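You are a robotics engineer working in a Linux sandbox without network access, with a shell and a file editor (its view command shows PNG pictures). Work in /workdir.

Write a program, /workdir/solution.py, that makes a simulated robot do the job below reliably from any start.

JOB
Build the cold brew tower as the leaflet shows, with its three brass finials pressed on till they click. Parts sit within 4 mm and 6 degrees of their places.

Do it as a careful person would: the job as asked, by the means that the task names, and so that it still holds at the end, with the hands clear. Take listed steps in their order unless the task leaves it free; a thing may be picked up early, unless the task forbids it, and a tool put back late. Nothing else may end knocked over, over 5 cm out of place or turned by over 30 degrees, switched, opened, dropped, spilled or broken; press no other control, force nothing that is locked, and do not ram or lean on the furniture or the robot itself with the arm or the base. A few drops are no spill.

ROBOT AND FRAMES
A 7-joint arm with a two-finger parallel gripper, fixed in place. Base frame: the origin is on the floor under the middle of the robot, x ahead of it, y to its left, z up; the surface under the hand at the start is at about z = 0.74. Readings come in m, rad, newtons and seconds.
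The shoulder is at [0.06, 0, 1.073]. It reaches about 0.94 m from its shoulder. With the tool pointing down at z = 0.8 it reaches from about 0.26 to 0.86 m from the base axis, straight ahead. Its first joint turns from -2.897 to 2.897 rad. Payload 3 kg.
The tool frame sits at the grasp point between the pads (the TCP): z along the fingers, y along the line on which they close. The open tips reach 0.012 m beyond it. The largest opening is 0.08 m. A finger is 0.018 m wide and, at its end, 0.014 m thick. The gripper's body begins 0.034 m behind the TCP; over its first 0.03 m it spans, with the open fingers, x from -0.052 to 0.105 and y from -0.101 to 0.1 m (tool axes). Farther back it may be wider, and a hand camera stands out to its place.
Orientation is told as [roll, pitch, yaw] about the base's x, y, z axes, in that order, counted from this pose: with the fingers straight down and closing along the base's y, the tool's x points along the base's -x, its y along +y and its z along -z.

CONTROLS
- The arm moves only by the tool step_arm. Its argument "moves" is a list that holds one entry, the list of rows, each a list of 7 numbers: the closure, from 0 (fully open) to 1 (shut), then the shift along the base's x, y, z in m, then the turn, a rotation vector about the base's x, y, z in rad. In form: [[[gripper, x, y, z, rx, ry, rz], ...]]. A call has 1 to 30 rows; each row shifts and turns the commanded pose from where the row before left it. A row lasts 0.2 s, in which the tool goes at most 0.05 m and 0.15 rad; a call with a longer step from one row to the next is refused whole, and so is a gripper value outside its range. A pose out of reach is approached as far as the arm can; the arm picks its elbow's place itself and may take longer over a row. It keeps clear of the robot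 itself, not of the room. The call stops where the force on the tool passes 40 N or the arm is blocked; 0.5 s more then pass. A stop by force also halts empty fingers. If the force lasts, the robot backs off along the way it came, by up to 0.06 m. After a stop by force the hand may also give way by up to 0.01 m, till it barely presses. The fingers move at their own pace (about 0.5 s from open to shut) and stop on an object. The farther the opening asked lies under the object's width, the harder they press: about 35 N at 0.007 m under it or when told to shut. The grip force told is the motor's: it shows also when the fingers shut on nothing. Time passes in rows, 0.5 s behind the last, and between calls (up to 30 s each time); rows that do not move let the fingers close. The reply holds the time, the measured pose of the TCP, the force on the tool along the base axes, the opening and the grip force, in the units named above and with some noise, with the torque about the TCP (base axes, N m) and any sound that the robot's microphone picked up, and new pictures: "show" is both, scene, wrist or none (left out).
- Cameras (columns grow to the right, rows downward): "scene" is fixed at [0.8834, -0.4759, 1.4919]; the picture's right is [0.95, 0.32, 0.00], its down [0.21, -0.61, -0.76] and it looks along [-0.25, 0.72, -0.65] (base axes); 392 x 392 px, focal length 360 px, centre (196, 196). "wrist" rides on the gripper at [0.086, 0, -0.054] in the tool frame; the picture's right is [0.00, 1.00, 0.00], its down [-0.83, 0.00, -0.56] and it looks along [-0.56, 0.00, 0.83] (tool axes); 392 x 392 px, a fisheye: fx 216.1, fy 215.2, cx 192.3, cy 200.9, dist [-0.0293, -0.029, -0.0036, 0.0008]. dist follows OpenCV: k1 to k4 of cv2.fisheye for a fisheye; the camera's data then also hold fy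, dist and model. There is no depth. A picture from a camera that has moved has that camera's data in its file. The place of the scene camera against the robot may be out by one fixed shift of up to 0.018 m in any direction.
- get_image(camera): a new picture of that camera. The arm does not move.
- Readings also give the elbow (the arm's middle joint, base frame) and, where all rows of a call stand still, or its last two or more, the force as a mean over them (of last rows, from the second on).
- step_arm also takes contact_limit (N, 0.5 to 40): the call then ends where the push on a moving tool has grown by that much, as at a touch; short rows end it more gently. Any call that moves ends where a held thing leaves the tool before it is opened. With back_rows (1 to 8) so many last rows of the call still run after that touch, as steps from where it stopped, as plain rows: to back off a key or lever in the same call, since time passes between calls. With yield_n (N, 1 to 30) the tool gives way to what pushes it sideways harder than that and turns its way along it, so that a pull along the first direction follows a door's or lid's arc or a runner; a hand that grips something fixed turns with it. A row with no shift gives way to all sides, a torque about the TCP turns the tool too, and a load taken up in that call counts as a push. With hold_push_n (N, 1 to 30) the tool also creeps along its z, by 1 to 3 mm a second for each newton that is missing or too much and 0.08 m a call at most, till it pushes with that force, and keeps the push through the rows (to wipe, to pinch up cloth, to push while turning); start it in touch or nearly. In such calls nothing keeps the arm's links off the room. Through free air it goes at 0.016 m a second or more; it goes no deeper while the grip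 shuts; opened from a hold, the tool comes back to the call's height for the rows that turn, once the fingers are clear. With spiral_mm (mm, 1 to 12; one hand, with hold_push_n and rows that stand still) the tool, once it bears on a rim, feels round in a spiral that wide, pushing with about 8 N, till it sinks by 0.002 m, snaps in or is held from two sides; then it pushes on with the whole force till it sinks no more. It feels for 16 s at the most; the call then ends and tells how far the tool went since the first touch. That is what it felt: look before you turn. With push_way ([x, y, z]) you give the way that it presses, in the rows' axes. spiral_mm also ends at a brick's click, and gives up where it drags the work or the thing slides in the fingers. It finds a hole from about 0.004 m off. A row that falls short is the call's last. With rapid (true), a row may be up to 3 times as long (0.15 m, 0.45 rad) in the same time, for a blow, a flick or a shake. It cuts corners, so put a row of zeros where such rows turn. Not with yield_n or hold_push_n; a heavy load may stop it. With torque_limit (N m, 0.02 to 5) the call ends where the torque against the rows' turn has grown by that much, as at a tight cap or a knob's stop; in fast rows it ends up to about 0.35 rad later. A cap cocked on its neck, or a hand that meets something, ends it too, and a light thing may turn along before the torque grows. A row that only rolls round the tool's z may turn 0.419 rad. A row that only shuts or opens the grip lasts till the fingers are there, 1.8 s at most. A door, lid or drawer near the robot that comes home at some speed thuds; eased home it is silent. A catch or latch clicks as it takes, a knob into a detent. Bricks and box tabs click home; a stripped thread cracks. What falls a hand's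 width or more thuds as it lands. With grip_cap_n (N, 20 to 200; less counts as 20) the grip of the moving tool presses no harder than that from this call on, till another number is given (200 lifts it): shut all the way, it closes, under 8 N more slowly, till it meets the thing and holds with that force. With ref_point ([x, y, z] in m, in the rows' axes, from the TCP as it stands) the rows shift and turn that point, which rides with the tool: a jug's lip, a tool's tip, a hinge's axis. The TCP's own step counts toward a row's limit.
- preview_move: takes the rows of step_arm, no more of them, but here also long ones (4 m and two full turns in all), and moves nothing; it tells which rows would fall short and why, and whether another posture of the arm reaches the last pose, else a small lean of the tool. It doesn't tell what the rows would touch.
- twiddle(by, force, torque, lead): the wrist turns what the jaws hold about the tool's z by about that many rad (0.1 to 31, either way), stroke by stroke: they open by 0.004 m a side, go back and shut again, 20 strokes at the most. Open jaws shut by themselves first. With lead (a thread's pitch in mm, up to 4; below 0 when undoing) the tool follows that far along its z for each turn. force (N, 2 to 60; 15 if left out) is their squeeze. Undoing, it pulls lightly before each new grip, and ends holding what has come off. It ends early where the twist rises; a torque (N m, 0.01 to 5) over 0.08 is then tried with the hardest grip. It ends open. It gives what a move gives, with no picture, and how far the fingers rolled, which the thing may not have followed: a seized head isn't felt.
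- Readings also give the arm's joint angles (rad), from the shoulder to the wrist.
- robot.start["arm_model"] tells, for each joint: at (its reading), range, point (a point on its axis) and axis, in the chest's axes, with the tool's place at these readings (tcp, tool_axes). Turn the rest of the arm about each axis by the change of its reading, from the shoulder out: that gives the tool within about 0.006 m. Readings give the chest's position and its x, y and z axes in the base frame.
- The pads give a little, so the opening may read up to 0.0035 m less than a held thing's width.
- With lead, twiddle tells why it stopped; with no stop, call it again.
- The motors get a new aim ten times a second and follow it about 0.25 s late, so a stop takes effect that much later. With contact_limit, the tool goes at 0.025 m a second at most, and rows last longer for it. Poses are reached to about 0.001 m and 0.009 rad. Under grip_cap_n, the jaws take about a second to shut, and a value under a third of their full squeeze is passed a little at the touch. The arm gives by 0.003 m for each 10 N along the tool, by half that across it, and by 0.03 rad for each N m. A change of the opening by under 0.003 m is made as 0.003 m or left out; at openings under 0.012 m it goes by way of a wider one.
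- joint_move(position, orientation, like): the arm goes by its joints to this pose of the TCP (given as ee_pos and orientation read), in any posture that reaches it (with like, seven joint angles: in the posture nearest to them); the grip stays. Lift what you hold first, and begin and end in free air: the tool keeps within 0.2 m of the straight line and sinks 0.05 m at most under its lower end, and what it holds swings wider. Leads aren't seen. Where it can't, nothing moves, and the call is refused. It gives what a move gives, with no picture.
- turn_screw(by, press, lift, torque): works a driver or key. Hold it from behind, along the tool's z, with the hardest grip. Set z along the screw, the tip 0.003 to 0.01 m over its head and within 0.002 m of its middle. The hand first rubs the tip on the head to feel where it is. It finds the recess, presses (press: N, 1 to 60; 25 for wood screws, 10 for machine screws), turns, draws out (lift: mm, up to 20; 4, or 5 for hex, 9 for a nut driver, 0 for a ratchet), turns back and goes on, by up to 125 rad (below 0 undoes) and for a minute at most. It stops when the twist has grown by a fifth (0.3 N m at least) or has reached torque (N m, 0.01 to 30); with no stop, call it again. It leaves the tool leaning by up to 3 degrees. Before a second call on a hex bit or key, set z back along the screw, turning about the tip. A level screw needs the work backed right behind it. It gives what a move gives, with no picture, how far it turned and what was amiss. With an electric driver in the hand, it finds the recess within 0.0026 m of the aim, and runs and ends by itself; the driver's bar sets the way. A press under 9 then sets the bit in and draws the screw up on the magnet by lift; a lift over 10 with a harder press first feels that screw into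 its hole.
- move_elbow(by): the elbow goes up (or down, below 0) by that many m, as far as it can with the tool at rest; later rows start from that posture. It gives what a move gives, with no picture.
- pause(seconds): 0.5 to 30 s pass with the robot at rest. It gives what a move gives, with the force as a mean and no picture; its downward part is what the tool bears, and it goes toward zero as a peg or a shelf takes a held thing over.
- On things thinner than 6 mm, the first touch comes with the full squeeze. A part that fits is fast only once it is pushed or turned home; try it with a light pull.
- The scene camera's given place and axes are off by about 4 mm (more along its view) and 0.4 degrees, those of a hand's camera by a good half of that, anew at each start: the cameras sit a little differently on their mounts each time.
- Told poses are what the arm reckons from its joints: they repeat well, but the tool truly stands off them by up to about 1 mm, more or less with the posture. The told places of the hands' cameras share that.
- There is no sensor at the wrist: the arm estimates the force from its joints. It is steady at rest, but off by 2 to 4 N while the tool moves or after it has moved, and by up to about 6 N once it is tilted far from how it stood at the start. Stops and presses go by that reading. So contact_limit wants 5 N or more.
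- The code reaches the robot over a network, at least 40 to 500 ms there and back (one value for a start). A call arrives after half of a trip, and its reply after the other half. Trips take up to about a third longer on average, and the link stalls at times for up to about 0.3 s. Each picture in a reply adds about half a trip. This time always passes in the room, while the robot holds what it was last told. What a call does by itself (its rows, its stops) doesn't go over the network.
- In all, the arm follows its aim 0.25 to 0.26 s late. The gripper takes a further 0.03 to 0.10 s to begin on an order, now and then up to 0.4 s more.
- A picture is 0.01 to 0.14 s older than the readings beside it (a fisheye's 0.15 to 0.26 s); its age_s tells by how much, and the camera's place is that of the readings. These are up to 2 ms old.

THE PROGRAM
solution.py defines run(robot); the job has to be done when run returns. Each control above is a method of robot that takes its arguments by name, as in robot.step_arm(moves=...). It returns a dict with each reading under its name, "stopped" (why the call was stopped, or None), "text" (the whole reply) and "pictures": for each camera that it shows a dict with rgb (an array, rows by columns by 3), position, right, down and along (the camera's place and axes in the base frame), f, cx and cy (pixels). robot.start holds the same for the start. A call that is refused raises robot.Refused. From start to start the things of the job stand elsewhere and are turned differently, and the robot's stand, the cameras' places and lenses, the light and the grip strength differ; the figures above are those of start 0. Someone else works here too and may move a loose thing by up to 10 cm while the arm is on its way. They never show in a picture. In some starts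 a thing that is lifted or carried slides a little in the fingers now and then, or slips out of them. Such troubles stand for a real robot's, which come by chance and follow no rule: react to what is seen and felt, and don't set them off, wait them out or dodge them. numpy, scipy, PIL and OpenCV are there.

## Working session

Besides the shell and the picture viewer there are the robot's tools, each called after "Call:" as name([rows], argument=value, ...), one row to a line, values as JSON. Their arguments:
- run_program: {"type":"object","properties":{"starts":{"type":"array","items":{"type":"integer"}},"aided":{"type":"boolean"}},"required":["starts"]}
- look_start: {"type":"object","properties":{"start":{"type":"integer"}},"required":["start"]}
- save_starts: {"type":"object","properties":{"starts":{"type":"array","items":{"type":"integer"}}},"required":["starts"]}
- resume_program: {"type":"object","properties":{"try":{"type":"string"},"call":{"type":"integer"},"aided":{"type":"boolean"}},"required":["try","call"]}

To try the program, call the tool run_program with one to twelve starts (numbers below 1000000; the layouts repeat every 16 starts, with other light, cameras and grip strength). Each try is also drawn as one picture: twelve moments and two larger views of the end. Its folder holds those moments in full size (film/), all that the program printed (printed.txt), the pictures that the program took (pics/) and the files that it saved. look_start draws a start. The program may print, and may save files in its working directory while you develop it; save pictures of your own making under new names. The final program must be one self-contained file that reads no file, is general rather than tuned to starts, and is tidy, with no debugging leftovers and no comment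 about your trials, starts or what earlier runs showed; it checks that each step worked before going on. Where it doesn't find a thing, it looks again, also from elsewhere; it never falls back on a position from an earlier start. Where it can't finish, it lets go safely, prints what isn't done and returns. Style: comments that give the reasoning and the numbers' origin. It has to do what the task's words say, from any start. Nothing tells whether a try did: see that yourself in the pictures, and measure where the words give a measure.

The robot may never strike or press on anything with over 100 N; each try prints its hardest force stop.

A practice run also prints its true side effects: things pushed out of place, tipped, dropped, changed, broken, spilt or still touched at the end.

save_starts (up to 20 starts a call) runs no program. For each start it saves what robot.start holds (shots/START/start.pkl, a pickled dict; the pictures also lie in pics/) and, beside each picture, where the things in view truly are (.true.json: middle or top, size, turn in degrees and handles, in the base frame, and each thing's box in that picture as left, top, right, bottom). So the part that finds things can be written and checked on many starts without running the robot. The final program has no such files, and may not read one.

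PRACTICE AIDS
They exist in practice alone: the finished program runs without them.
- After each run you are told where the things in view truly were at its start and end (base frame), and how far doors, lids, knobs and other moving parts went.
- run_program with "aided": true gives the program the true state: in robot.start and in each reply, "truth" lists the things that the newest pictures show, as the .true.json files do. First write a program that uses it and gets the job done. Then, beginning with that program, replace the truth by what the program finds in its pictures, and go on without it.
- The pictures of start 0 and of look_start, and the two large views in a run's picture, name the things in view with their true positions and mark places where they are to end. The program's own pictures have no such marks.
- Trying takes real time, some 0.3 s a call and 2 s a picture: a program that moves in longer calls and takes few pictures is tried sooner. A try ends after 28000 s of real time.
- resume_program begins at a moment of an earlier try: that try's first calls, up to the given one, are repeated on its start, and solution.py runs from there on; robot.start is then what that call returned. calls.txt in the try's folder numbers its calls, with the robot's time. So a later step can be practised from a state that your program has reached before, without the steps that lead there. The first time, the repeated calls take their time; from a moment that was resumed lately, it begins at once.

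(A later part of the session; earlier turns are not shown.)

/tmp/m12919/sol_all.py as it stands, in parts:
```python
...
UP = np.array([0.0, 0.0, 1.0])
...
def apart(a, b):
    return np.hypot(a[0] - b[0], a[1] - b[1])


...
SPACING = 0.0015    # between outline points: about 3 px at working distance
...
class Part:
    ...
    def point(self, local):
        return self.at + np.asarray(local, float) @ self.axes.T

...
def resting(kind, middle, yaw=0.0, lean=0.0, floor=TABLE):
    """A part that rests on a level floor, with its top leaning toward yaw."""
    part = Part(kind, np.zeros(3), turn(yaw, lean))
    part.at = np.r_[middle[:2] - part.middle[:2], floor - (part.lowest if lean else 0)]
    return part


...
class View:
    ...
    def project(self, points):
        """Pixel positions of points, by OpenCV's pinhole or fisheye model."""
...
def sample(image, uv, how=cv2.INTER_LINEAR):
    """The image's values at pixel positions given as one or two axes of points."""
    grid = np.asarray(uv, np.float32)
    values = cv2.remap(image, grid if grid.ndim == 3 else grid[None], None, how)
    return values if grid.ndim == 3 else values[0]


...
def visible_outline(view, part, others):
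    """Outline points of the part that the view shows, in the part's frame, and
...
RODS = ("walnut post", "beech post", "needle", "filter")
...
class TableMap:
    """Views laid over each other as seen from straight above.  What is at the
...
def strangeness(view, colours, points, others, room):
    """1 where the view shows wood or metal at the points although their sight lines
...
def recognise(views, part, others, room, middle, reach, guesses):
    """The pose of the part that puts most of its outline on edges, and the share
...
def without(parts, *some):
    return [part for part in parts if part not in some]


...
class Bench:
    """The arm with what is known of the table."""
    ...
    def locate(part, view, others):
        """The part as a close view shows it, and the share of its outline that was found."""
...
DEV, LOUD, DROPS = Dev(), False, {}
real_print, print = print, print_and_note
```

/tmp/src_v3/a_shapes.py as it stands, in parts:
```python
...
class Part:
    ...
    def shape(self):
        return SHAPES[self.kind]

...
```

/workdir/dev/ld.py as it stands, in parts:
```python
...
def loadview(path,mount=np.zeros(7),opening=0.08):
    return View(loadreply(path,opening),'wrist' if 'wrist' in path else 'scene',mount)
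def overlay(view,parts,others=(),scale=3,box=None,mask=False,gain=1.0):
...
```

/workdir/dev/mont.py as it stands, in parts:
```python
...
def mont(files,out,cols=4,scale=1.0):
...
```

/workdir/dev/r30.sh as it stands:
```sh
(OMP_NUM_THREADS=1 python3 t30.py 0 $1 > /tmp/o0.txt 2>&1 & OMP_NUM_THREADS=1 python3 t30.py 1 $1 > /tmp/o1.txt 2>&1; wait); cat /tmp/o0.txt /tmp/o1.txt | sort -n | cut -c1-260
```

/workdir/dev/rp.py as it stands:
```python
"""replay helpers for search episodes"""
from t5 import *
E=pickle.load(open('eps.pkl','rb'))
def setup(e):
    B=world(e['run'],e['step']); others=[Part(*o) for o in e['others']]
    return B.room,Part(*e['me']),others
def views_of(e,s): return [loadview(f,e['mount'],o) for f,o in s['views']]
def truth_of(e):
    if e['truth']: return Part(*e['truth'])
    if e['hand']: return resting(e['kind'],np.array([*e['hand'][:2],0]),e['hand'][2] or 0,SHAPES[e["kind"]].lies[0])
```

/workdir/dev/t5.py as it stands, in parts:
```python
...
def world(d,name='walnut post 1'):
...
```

```bash
cd /workdir && grep -h "again" runs/0{29,3*,4*}_start*/notes.txt 2>/dev/null | grep -E "again close" | sed -E 's/\[[^]]*\]//g' | awk '{$1="";print}' | grep -E "filter|needle|post|finial" | sort | awk '{print}' | cut -c1-90
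```

```text
 again close beech post lean 0.00 yaw -0.00 sup 0.45 T post 0
 again close beech post lean 0.00 yaw -0.00 sup 0.66
 again close beech post lean 0.00 yaw -0.00 sup 0.77 T post 0
 again close beech post lean 0.00 yaw -0.00 sup 0.79 T post 0
 again close beech post lean 0.00 yaw -0.00 sup 0.82
 again close beech post lean 0.00 yaw -0.00 sup 0.88 T post 0
 again close blue lid lean 0.00 yaw -0.00 sup 0.75 T post 0
 again close blue lid lean 0.00 yaw -0.00 sup 0.82 T post 0
 again close filter lean 0.00 yaw -0.00 sup 0.72 T filter 0
 again close filter lean 0.00 yaw -0.00 sup 0.73
 again close filter lean 0.00 yaw -0.00 sup 0.73 T filter 0
 again close filter lean 0.00 yaw -0.00 sup 0.74
 again close filter lean 0.00 yaw -0.00 sup 0.76
 again close filter lean 0.00 yaw -0.00 sup 0.77 T filter 0
 again close filter lean 0.00 yaw -0.00 sup 0.79
 again close filter lean 0.00 yaw -0.00 sup 0.82
 again close filter lean 0.00 yaw -0.00 sup 0.83
 again close filter lean 0.00 yaw -0.00 sup 0.84
 again close filter lean 0.00 yaw -0.14 sup 0.69 T filter 0
 again close filter lean 0.00 yaw 0.00 sup 0.74
 again close filter lean 0.00 yaw 0.44 sup 0.00
 again close filter lean 0.00 yaw 0.44 sup 0.00
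 again close filter lean 0.00 yaw 0.44 sup 0.00
 again close filter lean 1.76 yaw -0.83 sup 0.44
 again close filter lean 1.76 yaw 2.08 sup 0.51
 again close filter lean 1.76 yaw 2.19 sup 0.45
 again close finial lean 0.00 yaw -0.00 sup 0.73 T glass 0
 again close finial lean 0.00 yaw -0.00 sup 0.75
 again close finial lean 0.00 yaw -0.00 sup 0.76
 again close finial lean 0.00 yaw -0.00 sup 0.76 T post 0
 again close finial lean 0.00 yaw -0.00 sup 0.79
 again close finial lean 0.00 yaw -0.00 sup 0.79
 again close finial lean 0.00 yaw -0.00 sup 0.79
 again close finial lean 0.00 yaw -0.00 sup 0.80
 again close finial lean 0.00 yaw -0.00 sup 0.80
 again close finial lean 0.00 yaw -0.00 sup 0.80 T post 0
 again close finial lean 0.00 yaw -0.00 sup 0.81
 again close finial lean 0.00 yaw 0.05 sup 0.00 T coaster 0
 again close finial lean 0.00 yaw 0.05 sup 0.00 T coaster 0
 again close finial lean 1.57 yaw -0.69 sup 0.68
 again close finial lean 1.57 yaw -1.19 sup 0.71
 again close finial lean 1.57 yaw -1.96 sup 0.56
 again close finial lean 1.57 yaw -2.86 sup 0.59
 again close finial lean 1.57 yaw 0.84 sup 0.56
 again close finial lean 1.57 yaw 1.34 sup 0.54
 again close finial lean 1.57 yaw 2.96 sup 0.64
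 again close needle lean 0.00 yaw -0.00 sup 1.01 T post 0
 again close needle lean 0.00 yaw -0.00 sup 1.06
 again close needle lean 1.55 yaw -1.39 sup 0.88
 again close needle lean 1.57 yaw -2.13 sup 0.83
 again close needle lean 1.57 yaw -2.17 sup 0.76
 again close needle lean 1.57 yaw -2.17 sup 0.85
 again close needle lean 1.57 yaw -3.00 sup 0.96 T post 0
 again close needle lean 1.57 yaw 0.30 sup 0.78 T post 0
 again close needle lean 1.57 yaw 0.67 sup 0.67
 again close needle lean 1.57 yaw 0.89 sup 0.77
 again close walnut post lean 0.00 yaw -0.00 sup 0.00
 again close walnut post lean 0.00 yaw -0.00 sup 0.73
 again close walnut post lean 0.00 yaw -0.00 sup 0.74
 again close walnut post lean 0.00 yaw -0.00 sup 0.81
 again close walnut post lean 0.00 yaw -0.00 sup 0.83
 again close walnut post lean 0.00 yaw -0.10 sup 0.00
 again close walnut post lean 0.00 yaw -0.16 sup 0.00
 again close walnut post lean 0.00 yaw -0.16 sup 0.00
 again close walnut post lean 0.00 yaw -0.16 sup 0.00
 again close walnut post lean 0.00 yaw -0.16 sup 0.00
 again close walnut post lean 0.00 yaw -0.16 sup 0.00
 again close walnut post lean 0.00 yaw -0.16 sup 0.00
 again close walnut post lean 0.00 yaw -0.16 sup 0.00
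 again close walnut post lean 0.00 yaw 0.00 sup 0.86
 again close walnut post lean 0.00 yaw 0.02 sup 0.00
 again close walnut post lean 0.00 yaw 0.18 sup 0.00
 again close walnut post lean 1.40 yaw -1.37 sup 0.73
 again close walnut post lean 1.57 yaw -0.69 sup 0.44
 again close walnut post lean 1.57 yaw -0.73 sup 0.75
 again close walnut post lean 1.57 yaw -0.80 sup 0.82
 again close walnut post lean 1.57 yaw -0.83 sup 0.52
 again close walnut post lean 1.57 yaw -2.01 sup 0.62
 again close walnut post lean 1.57 yaw -2.41 sup 0.86
 again close walnut post lean 1.57 yaw -2.75 sup 0.82
 again close walnut post lean 1.57 yaw -2.96 sup 0.75
 again close walnut post lean 1.57 yaw -2.99 sup 0.76
 again close walnut post lean 1.57 yaw 2.34 sup 0.64
 again close walnut post lean 1.57 yaw 2.34 sup 0.68
 again close walnut post lean 1.57 yaw 2.67 sup 0.37
 again close walnut post lean 1.57 yaw 2.67 sup 0.43
 again close walnut post lean 1.68 yaw 2.63 sup 0.42
 again close walnut post lean 1.73 yaw 2.61 sup 0.65
 again close walnut post lean 1.75 yaw -2.05 sup 0.48
 again close walnut post lean 1.75 yaw 0.47 sup 0.60
 again close walnut post lean 1.79 yaw 3.07 sup 0.54
 again close walnut post lean 1.84 yaw -1.42 sup 0.56
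```

```bash
cd /workdir/dev && cat > t61.py <<'EOF'
from rp import *
DEV.reply={}
def parts_of(V,f,others,room):
    table=TableMap(V,f.middle,.1); axis=f.point(np.arange(.001,f.shape.height,SPACING)[:,None]*UP)
    pts=[len(visible_outline(v,f,others)[0]) for v in V]
    st=[strangeness(*seen,axis,others,room) for seen in table.views]
    col=[np.median(sample(c,v.project(axis)),0) for v,c in table.views]
    return 'pts %s axis %d strange %s col %s'%(pts,len(axis),[round(s.mean(),2) for s in st],np.round(col,2).tolist())
ims=[]
for i,e in enumerate(E):
    if e['kind'] not in RODS: continue
    T=truth_of(e)
    if not T or (not T.lying and e['kind']!='filter'): continue
    room,me,others=setup(e); prev=None
    for s in e['steps']:
        if not s['close'] or apart(s['at'],T.middle)>.025: continue
        V=views_of(e,s); f,sup=recognise(V,me,others,room,T.middle,.1,[T])
        print(i,e['kind'],'l%.2f sup %.2f'%(f.lean,sup),parts_of(V,f,others,room),'loc',np.round([Bench.locate(f,v,others)[1] for v in V],2))
        if e['kind']=='filter' and T.lying: ims+=[overlay(v,[f],others,3,160,gain=min(2.5,220/np.percentile(v.rgb,99))) for v in V]
        break
d='/workdir/runs/042_start134/pics/'; mount=pickle.load(open('m134.pkl','rb'))
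B=world('/workdir/runs/041_start118','filter'); me=[p for p in B.parts if p.kind=='filter'][0]; others=without(B.parts,me)
for pair in ((284,287),(331,334),(477,480)):
    V=[loadview(d+'%d_wrist.png'%n,mount) for n in pair]; T=resting('filter',np.array([.606,-.022,0]),-1.08,1.76)
    f,sup=recognise(V,me,others,B.room,T.middle,.1,[T]); print('134 sup %.2f'%sup,parts_of(V,f,others,B.room),'loc',np.round([Bench.locate(f,v,others)[1] for v in V],2))
ims+=[overlay(v,[f],others,3,160) for v in V]
mont(ims,'/tmp/f.png',4)
EOF
OMP_NUM_THREADS=1 python3 t61.py
```

```text
0 walnut post l1.57 sup 0.59 pts [208, 205] axis 108 strange [np.float32(0.99), np.float32(0.98)] col [[0.5899999737739563, -0.05999999865889549, -0.23999999463558197], [0.5600000023841858, -0.05999999865889549, -0.4000000059604645]] loc [0.41 0.47]
4 walnut post l1.76 sup 0.67 pts [217, 205] axis 108 strange [np.float32(0.9), np.float32(0.87)] col [[0.5400000214576721, -0.03999999910593033, 0.03999999910593033], [0.5299999713897705, -0.03999999910593033, 0.05999999865889549]] loc [0.59 0.6 ]
6 walnut post l1.57 sup 0.70 pts [188, 185] axis 108 strange [np.float32(0.95), np.float32(0.95)] col [[0.5299999713897705, -0.05999999865889549, -0.23999999463558197], [0.49000000953674316, -0.05999999865889549, -0.4699999988079071]] loc [0.53 0.48]
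7 walnut post l1.57 sup 0.60 pts [206, 208] axis 108 strange [np.float32(1.0), np.float32(1.0)] col [[0.550000011920929, -0.05000000074505806, -0.14000000059604645], [0.5400000214576721, -0.05999999865889549, -0.15000000596046448]] loc [0.45 0.46]
10 filter l0.00 sup 0.61 pts [177, 93] axis 53 strange [np.float32(-0.55), np.float32(0.7)] col [[0.10999999940395355, -0.009999999776482582, -0.27000001072883606], [0.2199999988079071, -0.019999999552965164, 0.17000000178813934]] loc [0.56 0.84]
14 needle l1.57 sup 0.63 pts [106, 103] axis 70 strange [np.float32(1.0), np.float32(1.0)] col [[0.7699999809265137, 0.07000000029802322, -0.12999999523162842], [0.7900000214576721, 0.05999999865889549, -0.23000000417232513]] loc [0.46 0.44]
31 filter l0.00 sup 0.70 pts [177, 93] axis 53 strange [np.float32(-0.37), np.float32(0.75)] col [[0.12999999523162842, -0.019999999552965164, -0.3100000023841858], [0.23000000417232513, -0.009999999776482582, 0.15000000596046448]] loc [0.64 0.87]
33 walnut post l1.73 sup 0.72 pts [185, 197] axis 108 strange [np.float32(0.82), np.float32(0.85)] col [[0.5199999809265137, -0.03999999910593033, -0.28999999165534973], [0.5699999928474426, -0.03999999910593033, -0.28999999165534973]] loc [0.62 0.55]
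37 walnut post l1.40 sup 0.69 pts [185, 201] axis 108 strange [np.float32(0.81), np.float32(0.8)] col [[0.550000011920929, -0.05000000074505806, -0.5699999928474426], [0.5600000023841858, -0.05999999865889549, -0.46000000834465027]] loc [0.45 0.68]
39 walnut post l1.75 sup 0.51 pts [238, 205] axis 108 strange [np.float32(0.8), np.float32(0.88)] col [[0.5199999809265137, -0.07000000029802322, -0.3799999952316284], [0.5199999809265137, -0.05000000074505806, -0.18000000715255737]] loc [0.33 0.48]
42 walnut post l1.57 sup 0.61 pts [206, 197] axis 108 strange [np.float32(0.92), np.float32(1.0)] col [[0.5400000214576721, -0.03999999910593033, -0.3199999928474426], [0.6000000238418579, -0.05000000074505806, -0.25]] loc [0.49 0.46]
55 walnut post l1.57 sup 0.86 pts [203, 201] axis 108 strange [np.float32(1.0), np.float32(1.0)] col [[0.5799999833106995, -0.05000000074505806, -0.17000000178813934], [0.6299999952316284, -0.05000000074505806, -0.25999999046325684]] loc [0.71 0.7 ]
59 filter l0.00 sup 0.65 pts [177, 177] axis 53 strange [np.float32(-0.57), np.float32(-0.77)] col [[0.10999999940395355, -0.019999999552965164, -0.38999998569488525], [0.09000000357627869, -0.009999999776482582, -0.36000001430511475]] loc [0.81 0.77]
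63 walnut post l1.57 sup 0.76 pts [195, 201] axis 108 strange [np.float32(1.0), np.float32(1.0)] col [[0.5099999904632568, -0.05000000074505806, -0.11999999731779099], [0.6600000262260437, -0.05999999865889549, -0.25999999046325684]] loc [0.61 0.58]
66 filter l0.00 sup 0.77 pts [177, 93] axis 53 strange [np.float32(-0.34), np.float32(0.28)] col [[0.12999999523162842, -0.019999999552965164, -0.27000001072883606], [0.1899999976158142, -0.019999999552965164, 0.3400000035762787]] loc [0.79 0.92]
72 filter l0.00 sup 0.76 pts [178, 93] axis 53 strange [np.float32(-0.48), np.float32(0.36)] col [[0.10999999940395355, -0.009999999776482582, -0.4099999964237213], [0.1899999976158142, -0.009999999776482582, 0.3700000047683716]] loc [0.76 0.92]
74 walnut post l1.57 sup 0.81 pts [203, 201] axis 108 strange [np.float32(0.95), np.float32(0.97)] col [[0.5299999713897705, -0.05000000074505806, -0.18000000715255737], [0.6700000166893005, -0.05999999865889549, -0.36000001430511475]] loc [0.63 0.68]
78 walnut post l1.57 sup 0.75 pts [204, 203] axis 108 strange [np.float32(1.0), np.float32(1.0)] col [[0.49000000953674316, -0.05000000074505806, -0.3700000047683716], [0.6600000262260437, -0.05999999865889549, -0.3100000023841858]] loc [0.53 0.65]
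81 walnut post l1.79 sup 0.56 pts [217, 212] axis 108 strange [np.float32(0.75), np.float32(0.84)] col [[0.5799999833106995, -0.05000000074505806, -0.28999999165534973], [0.6200000047683716, -0.05000000074505806, -0.4099999964237213]] loc [0.48 0.45]
85 filter l0.00 sup 0.78 pts [178, 93] axis 53 strange [np.float32(-0.35), np.float32(0.64)] col [[0.12999999523162842, -0.009999999776482582, -0.33000001311302185], [0.2199999988079071, -0.019999999552965164, 0.3799999952316284]] loc [0.75 0.92]
87 walnut post l1.57 sup 0.76 pts [203, 200] axis 108 strange [np.float32(1.0), np.float32(1.0)] col [[0.5099999904632568, -0.05000000074505806, -0.11999999731779099], [0.5600000023841858, -0.05999999865889549, -0.2199999988079071]] loc [0.57 0.61]
96 filter l0.00 sup 0.72 pts [178, 93] axis 53 strange [np.float32(-0.52), np.float32(0.44)] col [[0.11999999731779099, -0.019999999552965164, -0.3799999952316284], [0.20000000298023224, -0.019999999552965164, 0.33000001311302185]] loc [0.73 0.94]
106 filter l0.00 sup 0.73 pts [177, 179] axis 53 strange [np.float32(-0.55), np.float32(0.56)] col [[0.10999999940395355, -0.019999999552965164, -0.47999998927116394], [0.2199999988079071, -0.019999999552965164, 0.14000000059604645]] loc [0.68 0.91]
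118 filter l0.00 sup 0.68 pts [177, 93] axis 53 strange [np.float32(-0.38), np.float32(0.67)] col [[0.11999999731779099, -0.009999999776482582, -0.23999999463558197], [0.2199999988079071, -0.019999999552965164, 0.23000000417232513]] loc [0.62 0.91]
126 filter l0.00 sup 0.78 pts [177, 93] axis 53 strange [np.float32(0.09), np.float32(-0.04)] col [[0.17000000178813934, -0.009999999776482582, -0.3499999940395355], [0.1599999964237213, -0.019999999552965164, 0.33000001311302185]] loc [0.78 0.95]
130 needle l1.57 sup 0.77 pts [102, 101] axis 70 strange [np.float32(1.0), np.float32(1.0)] col [[0.8600000143051147, 0.14000000059604645, 0.09000000357627869], [0.9200000166893005, 0.14000000059604645, -0.009999999776482582]] loc [0.6  0.56]
137 filter l0.00 sup 0.74 pts [178, 93] axis 53 strange [np.float32(-0.62), np.float32(0.82)] col [[0.07999999821186066, -0.009999999776482582, -0.3400000035762787], [0.23000000417232513, -0.009999999776482582, 0.1899999976158142]] loc [0.71 0.93]
141 filter l0.00 sup 0.76 pts [176, 93] axis 53 strange [np.float32(0.14), np.float32(0.07)] col [[0.18000000715255737, -0.019999999552965164, -0.25], [0.17000000178813934, -0.019999999552965164, 0.33000001311302185]] loc [0.74 0.93]
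156 filter l1.76 sup 0.44 pts [188, 209] axis 53 strange [np.float32(0.19), np.float32(0.57)] col [[0.18000000715255737, -0.019999999552965164, 0.4300000071525574], [0.2199999988079071, -0.019999999552965164, 0.029999999329447746]] loc [0.5  0.52]
168 needle l1.57 sup 0.84 pts [108, 108] axis 70 strange [np.float32(1.0), np.float32(1.0)] col [[0.8500000238418579, 0.09000000357627869, -0.30000001192092896], [0.9700000286102295, 0.12999999523162842, -0.2199999988079071]] loc [0.69 0.61]
175 filter l0.00 sup 0.75 pts [177, 97] axis 53 strange [np.float32(-0.64), np.float32(0.71)] col [[0.09000000357627869, -0.009999999776482582, -0.25999999046325684], [0.23000000417232513, -0.009999999776482582, 0.27000001072883606]] loc [0.75 0.91]
134 sup 0.38 pts [211, 210] axis 53 strange [np.float32(0.11), np.float32(0.06)] col [[0.17000000178813934, -0.019999999552965164, 0.05999999865889549], [0.17000000178813934, -0.009999999776482582, 0.5699999928474426]] loc [0.39 0.44]
134 sup 0.00 pts [120, 176] axis 53 strange [np.float32(-0.47), np.float32(-1.0)] col [[-0.009999999776482582, 0.0, -0.029999999329447746], [-0.019999999552965164, 0.0, -0.029999999329447746]] loc [0.12 0.15]
134 sup 0.36 pts [212, 209] axis 53 strange [np.float32(0.14), np.float32(0.08)] col [[0.18000000715255737, -0.009999999776482582, -0.03999999910593033], [0.17000000178813934, -0.009999999776482582, 0.5699999928474426]] loc [0.4  0.47]
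```

View /tmp/f.png

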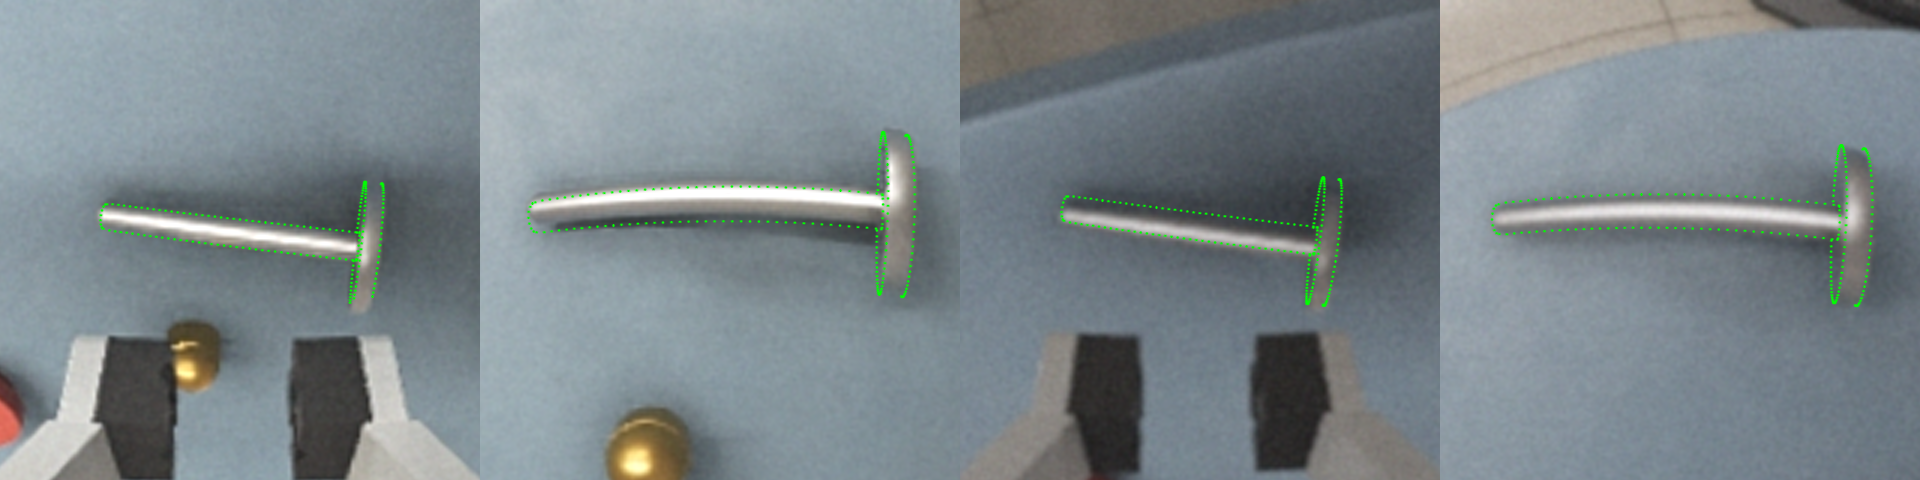

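```bash
cd /workdir && cat src/h_job.py
```

```text
# --------------------------------------------------------------------------
# Taking parts and seating them.
# --------------------------------------------------------------------------

# Where to try again after landing on a rim: most seats leave 0.5 to 1 mm of play.
# A long part may also have swung between the pads, which moves its foot along x.
PECKS = [np.zeros(3)] * 2 + [r * heading(sixth * np.pi / 3) for r in (0.0009, 0.0018) for sixth in (0, 3, 1, 4, 2, 5)]
SWINGS = [np.array([x, 0, 0]) for x in (0.003, -0.003, 0.005, -0.005)]
CHAMFERED = ("walnut post", "beech post", "shelf", "finial", "needle")    # these find their way under a push


def slide_of(part):
    """How much lower a held part may hang: it can slide till it leaves the
    fingers, and a flat one can swing between them."""
    return max(part.shape.overlap, 0.025)


class Builder(Bench):
    """Works through the leaflet."""

    def __init__(self, robot):
        super().__init__(robot)
        self.steps = leaflet_steps()
        self.planner = None
        self.grip = None          # how the held part was taken,
        self.first_seen = None    # how it looked in the hand then,
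        self.last_seen = None     # and how since
        self.clicks_before = 0    # clicks heard before the latest part went to its seat
        self.undone = []          # what went wrong for good

    # ---- taking ----

    def approach(self, part, grip, pose, rise):
        """Measure the part from above and bring the open jaws over it.  There it gets
        a second look, as it may have been moved meanwhile.  Returns the pose for
        the grip, or None if things do not stand as they did for the plan."""
        self.arm.closure, yaw = 1 - grip.opening / FULL_OPENING, part.yaw
        slender = part.shape.height > 0.1 and not part.lying    # its sides are seen best from the slant
        outlook = self.outlook(pose, part.point([0, 0, grip.hold]), pose.tcp[2] + rise, overhead=not slender)
        view = self.look(outlook or pose.moved(rise * UP))
        if not (self.is_there(part, view, 0.005, adopt=True) and self.neighbours_there(part, view)):
            return None
        pose = grip.pose(part, pose.yaw + wrap(part.yaw - yaw))
        view = self.look(pose.moved(rise * UP))
        return pose if self.is_there(part, view, 0.003) and self.neighbours_there(part, view) else None

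    def take(self, candidates, step):
        """Grip one of the candidates in a way that suits the step, and lift it."""
        for _ in range(5):
            seat = step.seat(self.tower)
            plan = self.planner.plan(candidates, self.parts, step, seat)
            if plan is None:
                self.changed = True
                raise Trouble(f"no room for a grip on the {step.kind}")
            part, grip, pose = plan
            DEV.note("plan", part.kind, "r %.2f twist %.2f pitch %.2f lower %.2f" % (polar(part.at)[0], pose.twist, grip.pitch, grip.lower))  #dev
            rise = lift_for(part) + step.gates[0] * is_at(part, seat, 0.03)
            if pose := self.approach(part, grip, pose, rise):
                break
        else:
            raise Trouble(f"the {step.kind} was never where it was looked for")
        above = pose.moved(rise * UP)
        if np.linalg.norm(self.arm.tcp - above.tcp) > 0.002:
            self.travel(above)
        self.way_out = above.tcp[2]
        # The force reading may jump by itself, so only a second stop is believed.
        why = self.feel(pose) and self.feel(pose)
        if why is None:
            self.servo(np.zeros(3), pose.tcp, 0.001)
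        if why or np.linalg.norm(self.arm.tcp - pose.tcp) > 0.002:
            raise Trouble(f"the fingers did not get down round the {part.kind}")
        self.arm.jaws(0.0, show="wrist")
        DEV.note("gripped", part.kind, self.arm.opening, self.arm.reply["finger_force"])  #dev
        if abs(self.arm.opening - part.shape.width + 0.0008) > 0.0025:    # the pads give by 0.8 mm
            opening = self.arm.opening
            self.arm.jaws(grip.opening)
            raise Trouble(f"the jaws closed to {opening:.4f} on the {part.kind}")
        self.parts.remove(part)
        self.grip, self.haunts = grip, [part, replace(seat, built=False)]
        self.held = in_tool(part, self.arm.tcp, self.arm.axes)
        self.first_seen, _ = self.in_hand(self.view(), self.held, (0.001, 0.001, 0.0007, 0, 0.005, 0))
        self.held, self.first_seen = centred(self.held), centred(self.first_seen)
        self.last_seen = self.first_seen
        self.go([above], step=0.006)

    def in_hand(self, view, held, spread, search=()):
        """The held part as a picture shows it, in tool axes, and by how many of its
        outline points more than chance (one in five) lie on edges.  Slides and
        swings run up the picture, so only edges across that way count, unless
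        the part was taken lying and its distance is in doubt as well."""
        tcp, axes, level = self.arm.tcp, self.arm.axes, turn(self.arm.pose.yaw)
        found, _ = measure([view], in_room(held, tcp, axes), self.parts, spread, search, level, tcp)
        if spread[2] == 0.0007: DEV.fit("ref", view, in_room(held, tcp, axes), found, _, self.parts, level)  #dev
        points, normals = visible_outline(view, found, self.parts)
        if not len(points):
            return held, 0.0
        uv = view.project(found.point(points))
        offset, _ = view.edge_near(uv, normals, 2)
        edge = uv + offset[:, None] * normals
        on_edge = view.evidence(edge, normals) * np.exp(-offset ** 2 / 2)
        # Rings that are seen edge-on must not all claim the same edge.
        crowd = np.exp(-((edge[:, None] - edge) ** 2).sum(-1) / 2).sum(1)
        score = (on_edge - 0.2) / crowd @ np.maximum(normals[:, 1] ** 2, self.haunts[0].lying)
        if held.kind in ("finial", "needle"):
            # These show few such edges.  But brass is warm or dark, so where the top
            # should be and the picture is pale, the part is not.
            top = view.project(found.point((found.shape.height - np.arange(0.002, 0.015, SPACING))[:, None] * UP))
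            warm, _, light = tints(sample(view.rgb, top)).T
            score -= (ramp(warm, 0.3, 0.15) * ramp(light, 3.9, 4.3)) @ view.shows(top)
        return in_tool(found, tcp, axes), score

    def check_hand(self, view):
        """Follow the part if it has slid or swung between the pads.  A swing runs
        along the line of sight, where a fit wanders easily, so each freedom has to
        earn some outline points.  The sideways place is always taken as seen:
        then the camera's own error cancels against the seat's."""
        slides, swings = (2, np.arange(-slide_of(self.held), 0.006, 0.0007)), (4, span(0.3, 0.02))
        fits, ways = [], [(0, self.first_seen, (0.0003, 0.001, 0.0003, 0, 0.002, 0), ()),
                          (0, self.last_seen, (0.0003, 0.001, 0.0003, 0, 0.002, 0), ()),
                          (3, self.first_seen, (0.0003, 0.001, 0.01, 0, 0.002, 0), [slides]),
                          (8, self.first_seen, (0.001, 0.001, 0.01, 0, 0.1, 0), [slides, swings])]
        if self.haunts[0].lying:    # it may have slid across its length as it was lifted
            ways.append((12, self.first_seen, (0.01, 0.001, 0.01, 0, 0.1, 0),
                         [(0, span(0.012, 0.0015)), (2, span(0.015, 0.001)), swings]))
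        for cost, start, spread, search in ways:
            found, points = self.in_hand(view, start, spread, search)
            if not search:
                found = replace(start, at=np.array([start.at[0], found.at[1], start.at[2]]))
            fits.append((points - cost, found))
        points, found = max(fits, key=lambda fit: fit[0])
        DEV.hand("hand", self, view, fits, found)  #dev
        if points > 0:
            self.held = replace(found, at=self.held.at + found.at - self.last_seen.at,
                                axes=found.axes @ self.last_seen.axes.T @ self.held.axes)
            self.last_seen = found

    # ---- seating ----

    def servo(self, point, goal, within=0.00035):
        """Bring a point of the tool over the goal, by the readings.  The joints
        stick through steps under 1 mm, so a small step backs off first."""
        for _ in range(6):
            miss = (goal - self.arm.tcp - self.arm.axes @ point) * [1, 1, 0]
            size = np.linalg.norm(miss)
            DEV.trace(size)  #dev
            if size < within:
                break
            pose = self.arm.pose
            if size > 0.0012:
                self.go([pose.moved(miss)])
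            else:
                self.go([pose.moved(-0.0015 * miss / size)] * 2 + [pose.moved(0.6 * miss)])

    def pose_for(self, step, yaw, height):
        """The tool's pose that holds the part as it is to rest, so high over its seat."""
        seat, axis = step.seat(self.tower), FINGERS_DOWN @ self.held.axes[:, 2]
        pose = Pose(np.zeros(3), yaw, lean_toward(seat, yaw) - np.arctan2(axis[0], axis[2]))
        if step.caged:    # between the posts the hand can neither tilt nor shift
            if abs(pose.pitch) > 0.09 or abs(self.held.at[0] - self.grip.behind) > 0.003:
                raise Trouble(f"the {step.kind} hangs askew in the fingers")
            pose.pitch = 0.0
        if step.kind == "shelf":
            pose.yaw += wrap(seat.yaw - in_room(self.held, pose.tcp, pose.axes).yaw, THIRDS[1])
        return pose.moved(seat.at + height * UP - pose.axes @ self.held.at)

    def over_seat(self, step):
        return self.held_part().at[2] - step.seat(self.tower).at[2]

    def check_seat(self, step, view):
        """Measure what the part is to sit on.  False if the tower has been moved."""
        seen = []
        for name in (step.guide,) if step.guide else step.hosts:
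            host = self.tower[name]
            others = self.besides(host)
            if in_sight(view, host, others) > 0.1:
                spread = (0.002, 0.002, 0.0007, 0, 0, 0.02 * (host.kind in PERIODS))
                search = [(0, span(0.003, 0.001)), (1, span(0.003, 0.001))]
                found, support = measure([view], host, others, spread, search)
                DEV.fit("hover", view, host, found, support, others, turn(self.arm.pose.yaw))  #dev
                seen.append(support)
                if support >= SEEN:
                    carry_along(self.tower.values() if step.guide else [host], replace(host), found)
        return max(seen, default=1) > SEEN / 2

    def rod_top(self, step, view):
        """Where the rod ends that the lid has to be threaded on; it may lean."""
        rod = self.tower[step.threads]
        found, support = measure([view], rod, self.besides(rod), (0.0005, 0.0005, 0.0007, 0.03, 0.03, 0),
                                 [(3, span(0.05, 0.01)), (4, span(0.05, 0.01))])
        DEV.fit("rod", view, rod, found, support, self.besides(rod), turn(self.arm.pose.yaw))  #dev
        return (found if support >= SEEN else rod).point([0, 0, rod.shape.height])

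    def push(self, force):
        self.attempt([], rest=8, hold_push_n=force, push_way=[0, 0, -1])

    def descend(self, step, gate, end):
        """Down from over the gate until something is touched; slowly through the
        gate itself, so that a landing on a rim stays light."""
        lined_up, height = self.arm.pose, self.over_seat(step)
        heights = [*np.arange(height - 0.0012, max(gate - 0.004, end), -0.0012), end]
        return self.attempt([lined_up.moved((z - height) * UP) for z in heights], step=0.002 if end < 0 else 0.005,
                            contact_limit=TOUCH)

    def pass_gate(self, step, yaw, number):
        """From over one gate, down to over the next one or onto the seat."""
        gate, last = step.gates[number], number + 1 == len(step.gates)
        # Depths are felt to about 0.6 mm; a finial rests 1.5 mm high, on its catch.
        seated = np.clip(0.6 * gate, 0.0024, 0.003) + 0.0015 * (step.kind == "finial")
        for tries, peck in enumerate(PECKS + SWINGS * (self.held.shape.tips > 0.055)):
            if step.place and tries == 2:    # it is down, and hangs lower in the fingers than was seen
                seated = gate - 0.004 if gate else slide_of(self.held)
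            view = self.look()
            self.check_hand(view)
            if not self.check_seat(step, view):
                self.missing.append((self.tower["base"], []))
                raise Trouble(f"the place for the {step.kind} is not as it was")
            # The last move aims 6 mm too deep, so that it ends on the seat by touch,
            # and deeper by any slide, in case that was seen wrongly.
            end = (-0.006 - np.linalg.norm(self.last_seen.at - self.first_seen.at) if last
                   else min(step.gates[number + 1] + HOVER, gate - 0.004))
            goal = self.rod_top(step, view) if step.threads and number == 0 else step.seat(self.tower).at
            shift = (goal - step.seat(self.tower).at) * [1, 1, 0] + peck @ turn(yaw).T
            why = self.attempt([self.pose_for(step, yaw, gate + 0.003).moved(shift)], step=0.003, contact_limit=TOUCH)
            if why is None:
                if gate:
                    self.servo(self.held.at, step.seat(self.tower).at + shift, 0.00035 if last else 0.0007)
                DEV.note("miss", (self.held_part().at - step.seat(self.tower).at - shift) * 1e3)  #dev
                why = self.descend(step, gate, end)
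            DEV.note("down", (why or "")[:18], (self.held_part().at - step.seat(self.tower).at) * 1e3, self.arm.reply["ft_force"])  #dev
            if why is None and not last:
                return
            if last and seated < self.over_seat(step) < gate + (0.002 if step.kind in CHAMFERED else -0.003):
                self.push(10)
                DEV.note("  !! pushed", (self.held_part().at - step.seat(self.tower).at) * 1e3, self.arm.reply["ft_force"])  #dev
            self.check_hand(self.look())
            if last and self.over_seat(step) < seated and (why or self.over_seat(step) > end + 0.002):
                return
            DEV.note("  !! peck", step.name, self.over_seat(step) * 1e3)  #dev
            self.rise(self.pose_for(step, yaw, gate + HOVER))
        raise Trouble(f"the {step.kind} does not come to rest in its place")

    def carry(self, goal):
        """Take the held part to a pose, low and over the bare table as far as may be."""
        start, balls, cylinders = self.arm.pose, self.balls(), cylinders_of(self.parts)
        low = max(start.tcp[2], passing_height(start, balls), passing_height(goal, balls))
        if self.haunts[0].racked and apart(start.tcp, goal.tcp) > 0.11:
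            # A post leaves the rack on the robot's side, through a gap in the other row.
            rack = loose("rack", self.parts)[0]
            across = rack.axes[:, 1] * np.sign(rack.axes[:, 1] @ (SHOULDER - rack.at))
            way = (0.085 - (self.held_part().at - rack.at) @ across) * across
            if all(self.room.clearance(start.at_height(low).moved(share * way), balls, cylinders) > TIGHT
                   for share in np.linspace(0, 1, 12)):
                self.follow([start.at_height(low)] * 2 + [start := start.at_height(low).moved(way)], step=0.02)
        if pose := self.room.stopover(start.at_height(low), goal, self.held, balls, cylinders):
            self.travel(pose)
        self.travel(goal)

    def put(self, step):
        """Set the held part on its seat, let go and look at it."""
        _, pose = self.planner.seat_pose(self.grip, step, step.seat(self.tower), cylinders_of(self.parts),
                                         self.arm.pose.twist if step.place else 0.0)
        if pose is None:
            raise Trouble(f"no room for the hand at the {step.kind}'s place")
        # The part may have slid down on the way, so the last stretch is guarded.
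        hover, slide = self.pose_for(step, pose.yaw, step.gates[0] + HOVER), slide_of(self.held)
        DEV.drop(self, step)  #dev
        self.carry(hover.moved(slide * UP).within_reach())
        self.way_out = hover.tcp[2] + slide
        self.feel(hover)
        for number in range(len(step.gates)):
            self.pass_gate(step, pose.yaw, number)
        part = step.seat(self.tower)
        part = replace(part, at=np.r_[self.held_part().at[:2], part.at[2]])
        clear = self.arm.pose.moved(max(lift_for(part) + 0.013, step.caged * (step.gates[0] + HOVER)) * UP)
        self.held, self.way_out = None, clear.tcp[2]
        self.parts.append(part)
        self.arm.jaws(self.grip.opening)
        self.rise(clear)
        self.way_out = None
        self.check_placed(part, self.look())
        return part

    def press_home(self, finial, clicks):
        """Press on the dome with the shut fingertips until there is one more than so
        many clicks; in a grip it would slide first.  True if that was heard."""
        over = Pose(finial.at + (finial.shape.height + TIPS + 0.003) * UP, self.arm.pose.yaw)
        self.arm.closure = 1.0
        self.travel(over.moved(0.01 * UP), rest=2)
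        self.way_out = over.tcp[2] + 0.02
        self.go([over], step=0.005, contact_limit=TOUCH)
        self.servo(np.zeros(3), over.tcp, 0.001)
        for force in (15, 22, 30, 30):    # no harder than needed; push fits take up to 30 N
            if self.arm.clicks == clicks:
                self.push(force)
                DEV.note("pressed", force, (self.arm.tcp - over.tcp) * 1e3, self.arm.reply["ft_force"], self.arm.clicks)  #dev
        self.rise(over.at_height(self.way_out))
        return self.arm.clicks > clicks

    def check_placed(self, part, view):
        """The part must stand as it was let go; if not, it counts as loose again."""
        others, level, spin = self.besides(part), turn(self.arm.pose.yaw), 0.02 * (part.kind == "shelf")
        seated, support = measure([view], part, others, (0.001, 0.001, 0.0007, 0.002, 0.002, spin),
                                  [(0, span(0.002, 0.001)), (1, span(0.002, 0.001))], level)
        DEV.fit("placed", view, part, seated, support, others, level)  #dev
        free, better = measure([view], part, others, (0.001, 0.001, 0.004, 0.08, 0.08, spin),
                               [(2, span(0.004, 0.001) + 0.003), (3, span(0.12, 0.03)), (4, span(0.12, 0.03))], level)
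        DEV.fit("free", view, part, free, better, others, level)  #dev
        if better > support + 0.15 and (free.at[2] > part.at[2] + 0.002 or abs(free.lean - part.lean) > 0.05):
            part.at, part.axes, part.built = free.at, free.axes, False
            raise Trouble(f"the {part.kind} does not sit flat")
        if support < SEEN / 2:
            self.parts.remove(part)
            self.missing.append((replace(part, built=False, racked=False), [replace(part, built=False)]))
            raise Trouble(f"the {part.kind} is not where it was let go")
        part.at, part.axes = np.r_[seated.at[:2], part.at[2]], turn(seated.yaw, part.lean)

    # ---- the whole job ----

    def put_back(self):
        if self.held:
            self.put(setting_down(self.haunts[0]))

    def shove(self, part, start, end):
        """Push a part along the table.  It may turn or roll on, so it is sought anew."""
        DEV.note("  !! shove", part.kind, part.middle, start.tcp, end.tcp, start.twist, start.pitch)  #dev
        self.arm.closure = 1.0
        self.travel(start.moved(SHOVE_RISE * UP), rest=2)
        self.way_out = start.tcp[2] + SHOVE_RISE
        self.go([start], step=0.005, contact_limit=TOUCH)
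        self.attempt([end], step=0.005, contact_limit=TOUCH + 2)    # the part's own drag is under 2 N
        part.at = part.at + 0.8 * (self.arm.tcp - start.tcp) * [1, 1, 0]
        self.find_again(part)

    def make_room(self, step):
        """Move the loose parts that could not be taken at their turn; what cannot
        even be lifted is pushed, once its turn has come."""
        for _ in LOOSE_KINDS if self.changed else ():
            candidates = loose(step.kind, self.parts)
            if clearing := self.planner.clearing(self.parts, self.tower, self.parked):
                part, parking = clearing
                DEV.note("=== park", part.kind, parking.place.middle, parking.place.lean)  #dev
                self.take([part], parking)
                part = self.put(parking)
                self.parked += [] if part.lying else [part]
            elif self.planner.plan(candidates, self.parts, step, step.seat(self.tower)):
                break
            elif shoves := [(part, *poses) for part in candidates
                            if not part.racked and (poses := self.planner.shoving(part, self.parts))]:
                self.shove(*shoves[0])
            else:
                break
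        self.changed = False

    def do(self, step):
        """One step of the leaflet, from whatever state an earlier trouble has left."""
        self.put_back()
        while self.missing:
            self.find_again(*self.missing[0])
            self.missing.pop(0)
        if step.name not in self.tower:
            self.make_room(step)
            self.take(loose(step.kind, self.parts), step)
            self.clicks_before = self.arm.clicks
            self.tower[step.name] = self.put(step)
        if step.kind == "finial" and not self.press_home(self.tower[step.name], self.clicks_before):
            self.undone.append(f"{step.name} did not click")

    def insist(self, name, action, *arguments):
        """Begin an action again after each trouble, six times at the most."""
        for _ in range(6):
            try:
                return action(*arguments)
            except FAULTS as trouble:
                print(f"{name}: {trouble}")
                if not isinstance(trouble, Trouble): DEV.note("  !! FAULT", __import__("traceback").format_exc())  #dev
            if self.arm.crashes:
                raise Trouble("a glass has broken")
        raise Trouble(f"gave up on the {name}")

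    def build(self):
        """The base is the leaflet's first step and is built on where it stands."""
        if not DEV.restore(self):  #dev
          self.insist("survey", self.survey); self.insist("calibration", self.refine_mount)  #dev
        #final self.insist("survey", self.survey)
        #final self.insist("calibration", self.refine_mount)
        self.planner = Planner(self.room, self.steps)
        for step in self.steps:
            if step.name in self.tower: continue  #dev
            if DEV.checkpoint(self, step.name): return  #dev
            self.insist(step.name, self.do, step)

    def let_go(self):
        """Free the hand: put the part back, or else lower it until it touches."""
        try:
            self.put_back()
        except FAULTS:
            if self.held:
                self.feel(self.arm.pose.moved((TABLE - self.held_part().lowest - 0.005) * UP))
                self.held, self.way_out = None, self.arm.tcp[2] + 0.08
                self.arm.jaws(self.grip.opening)

    def stand_back(self):
        """Withdraw the hand, with a last look at the whole tower."""
        tower = as_one(list(self.tower.values()))
        pose = facing(tower.at - 0.12 * heading(polar(tower.at)[1]), 0.0)
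        view = self.look(self.outlook(pose, tower.middle, tower.at[2] + tower.shape.height + 0.06))
        if self.locate(tower, view, without(self.parts, *self.tower.values()))[1] < SEEN:
            self.undone.append("the tower does not look as it was built")


def centred(held):
    """Once a part is free, the jaws centre it and square it to the pads."""
    axis = held.axes[:, 2] * [1, 0, 1]
    squared = Rotation.from_rotvec(np.cross(held.axes[:, 2], axis)).as_matrix() @ held.axes
    return replace(held, at=held.at * [1, 0, 1], axes=squared)


def run(robot):
    """Build; however that ends, free the hand and withdraw it; then tell what is left."""
    robot = DEV.wrap(robot)  #dev
    builder = Builder(robot)
    for phase in (builder.build, builder.let_go, builder.stand_back):
        try:
            phase()
        except (*FAULTS, robot.Refused) as trouble:
            builder.undone.append(str(trouble))
        except Exception:  #dev
            DEV.save(builder); raise  #dev
        if builder.room is None:
            break
    left = [step.name for step in builder.steps if step.name not in builder.tower]
    if left:
        builder.undone.append("still to be placed: " + ", ".join(left))
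    print("Not done: " + "; ".join(builder.undone) if builder.undone else "The tower is built.")
    DEV.save(builder)  #dev
```

```bash
cd /workdir/dev && (time sh r30.sh > /tmp/base30.txt) 2>&1 | grep real; cat /tmp/base30.txt | cut -c1-200
```

```text
real	9m34.284s
0 start44 walnut post lying FALSE0.59(0.521 0.467 l1.69 y1.52) C+0.58 2.9s
2 start44 carafe  . . . . . . . . . 3.6s
4 start35 walnut post lying +0.68 C+0.73 2.8s
6 start44 walnut post lying FALSE0.67(0.522 0.468 l1.57 y-2.05) C+0.69 2.7s
7 start44 walnut post lying FALSE0.66(0.499 0.723 l0.00 y-0.00) 2.6s
14 start44 needle lying FALSE0.65(0.571 0.490 l1.57 y1.42) CFALSE0.63(0.568 0.490 l1.57 y1.35) 1.9s
25 start55 water glass lying +0.63 C+0.61 5.4s
32 start64 walnut post  ?0.68(0.588 0.478 l1.77 y-1.71) 2.0s
33 start64 walnut post lying +0.53 +0.57 C+0.68 3.9s
37 start65 walnut post lying +0.60 +0.61 C+0.64 2.7s
38 start66 walnut post  ?0.66(0.664 0.664 l1.75 y0.46) ?0.61(0.663 0.664 l1.75 y0.46) C?0.56(0.662 0.664 l1.75 y0.47) 2.8s
39 start66 walnut post lying FALSE0.57(0.489 0.523 l1.45 y1.09) C+0.47 2.8s
40 start67 walnut post  ?0.87(0.352 0.676 l0.00 y-0.00) . 2.8s
41 start67 walnut post  . ?0.47(0.448 0.566 l1.58 y-0.70) ?0.39(0.399 0.652 l1.57 y2.73) ?0.49(0.448 0.566 l1.57 y-0.71) . 3.9s
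42 start68 walnut post lying +0.56 C+0.61 2.6s
43 start68 walnut post  ?0.43(0.412 0.631 l1.85 y-1.43) . 3.3s
45 start69 walnut post  ?0.78(0.244 0.885 l1.39 y-1.40) . . ?0.78(0.466 0.477 l0.00 y-0.00) . . . 3.7s
46 start70 carafe lying +0.61(0.688 0.274 l1.57 y1.88) C+0.65(0.688 0.274 l1.57 y1.89) 2.9s
53 tart200 walnut post lying +0.66(0.458 0.436 l1.57 y-2.01) 2.1s
54 tart200 walnut post lying +0.68(0.458 0.436 l1.57 y-2.02) +0.68(0.458 0.436 l1.57 y-2.01) +0.69(0.458 0.436 l1.57 y-2.01) +0.61(0.458 0.436 l1.57 y-2.02) . +0.37(0.456 0.436 l1.70 y-2.02) 4.2s
55 tart201 walnut post lying +0.73 C+0.86 2.8s
63 tart202 walnut post lying +0.69 C+0.76 3.1s
68 tart202 water glass lying +0.55 +0.54 C+0.56 +0.56 +0.58 MISS . . 7.6s
74 tart204 walnut post lying +0.69 C+0.81 3.1s
77 tart204 filter lying +0.39(0.749 0.281 l1.76 y0.62) 2.4s
78 tart205 walnut post lying +0.70 C+0.75 3.0s
80 tart205 grounds glass lying +0.55(0.695 0.401 l1.33 y0.94) +0.50(0.695 0.401 l1.33 y0.94) +0.48(0.695 0.401 l1.33 y0.94) +0.47(0.695 0.401 l1.33 y0.94) +0.46(0.695 0.401 l1.33 y0.94) +0.48(0.695 0.
81 tart206 walnut post lying +0.58 C+0.55 3.1s
82 tart206 carafe lying +0.49 +0.54 +0.53 C+0.61 3.3s
87 tart207 walnut post lying +0.61 C+0.75 3.4s
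90 tart207 filter lying +0.43(0.737 0.359 l1.76 y0.60) 2.2s
92 tart208 grounds glass  ?0.44(0.700 -0.109 l0.00 y-0.00) C?0.63(0.700 -0.108 l0.00 y-0.00) 3.6s
110 tart210 finial  . . . . . . . . . 0.8s
111 tart211 coaster  ?0.40(0.715 -0.034 l0.00 y-0.00) . . . . . . . 0.8s
113 tart212 red lid  ?0.90(0.627 -0.028 l0.00 y-0.00) C?0.86(0.627 -0.028 l0.00 y-0.00) 0.4s
115 tart212 shelf  . . . . . . . . 1.3s
122 tart213 needle  ?0.68(0.484 0.894 l1.57 y0.13) C?0.96(0.501 0.893 l1.57 y-3.00) 1.8s
130 tart214 needle lying FALSE0.72(0.340 0.574 l1.57 y-2.87) C+0.77 1.8s
134 tart215 shelf  . . . . . ?0.46(0.518 0.446 l0.00 y0.22) C.0.35 . . 1.3s
139 start87 carafe  FALSE0.49(0.601 -0.099 l1.57 y-2.31) C+0.47 3.0s
142 start88 finial lying FALSE0.52(0.510 0.064 l0.00 y-0.00) C+0.55 0.8s
143 start89 carafe lying +0.56 C+0.61 3.1s
146 start89 finial  ?0.71(0.562 0.176 l1.57 y-0.73) C?0.68(0.562 0.176 l1.57 y-0.71) 0.8s
148 start93 carafe lying +0.63 C+0.62 2.7s
149 start93 finial lying +0.63 C+0.56 0.7s
150 start89 finial lying +0.58 C+0.70 0.8s
153 tart105 finial lying +0.73 C+0.56 0.7s
156 start94 filter lying FALSE0.49(0.375 0.459 l1.76 y-1.09) MISS FALSE0.37(0.407 0.564 l1.17 y-1.19) MISS . . . 3.2s
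162 tart110 needle  ?0.88(0.497 0.488 l1.57 y0.64) C?0.67(0.499 0.489 l1.57 y0.67) 1.9s
163 tart112 water glass lying +0.46 C+0.62 5.6s
167 tart117 finial lying +0.63 C+0.64 0.6s
168 tart110 needle lying FALSE0.71(0.430 0.475 l0.00 y-0.00) FALSE0.50(0.438 0.695 l1.58 y2.14) FALSE0.58(0.471 0.515 l1.57 y-2.16) CFALSE0.85(0.485 0.523 l1.57 y-2.17) +0.61 C+0.83 2.7s
169 tart118 finial lying +0.68 C+0.60 0.7s
171 tart120 water glass lying +0.60 C+0.49 5.3s
172 tart120 water glass lying +0.53 C+0.56 6.0s
174 tart121 needle  ?0.84(0.772 0.530 l1.57 y-1.38) C?0.84(0.769 0.527 l1.58 y1.76) 2.0s
```

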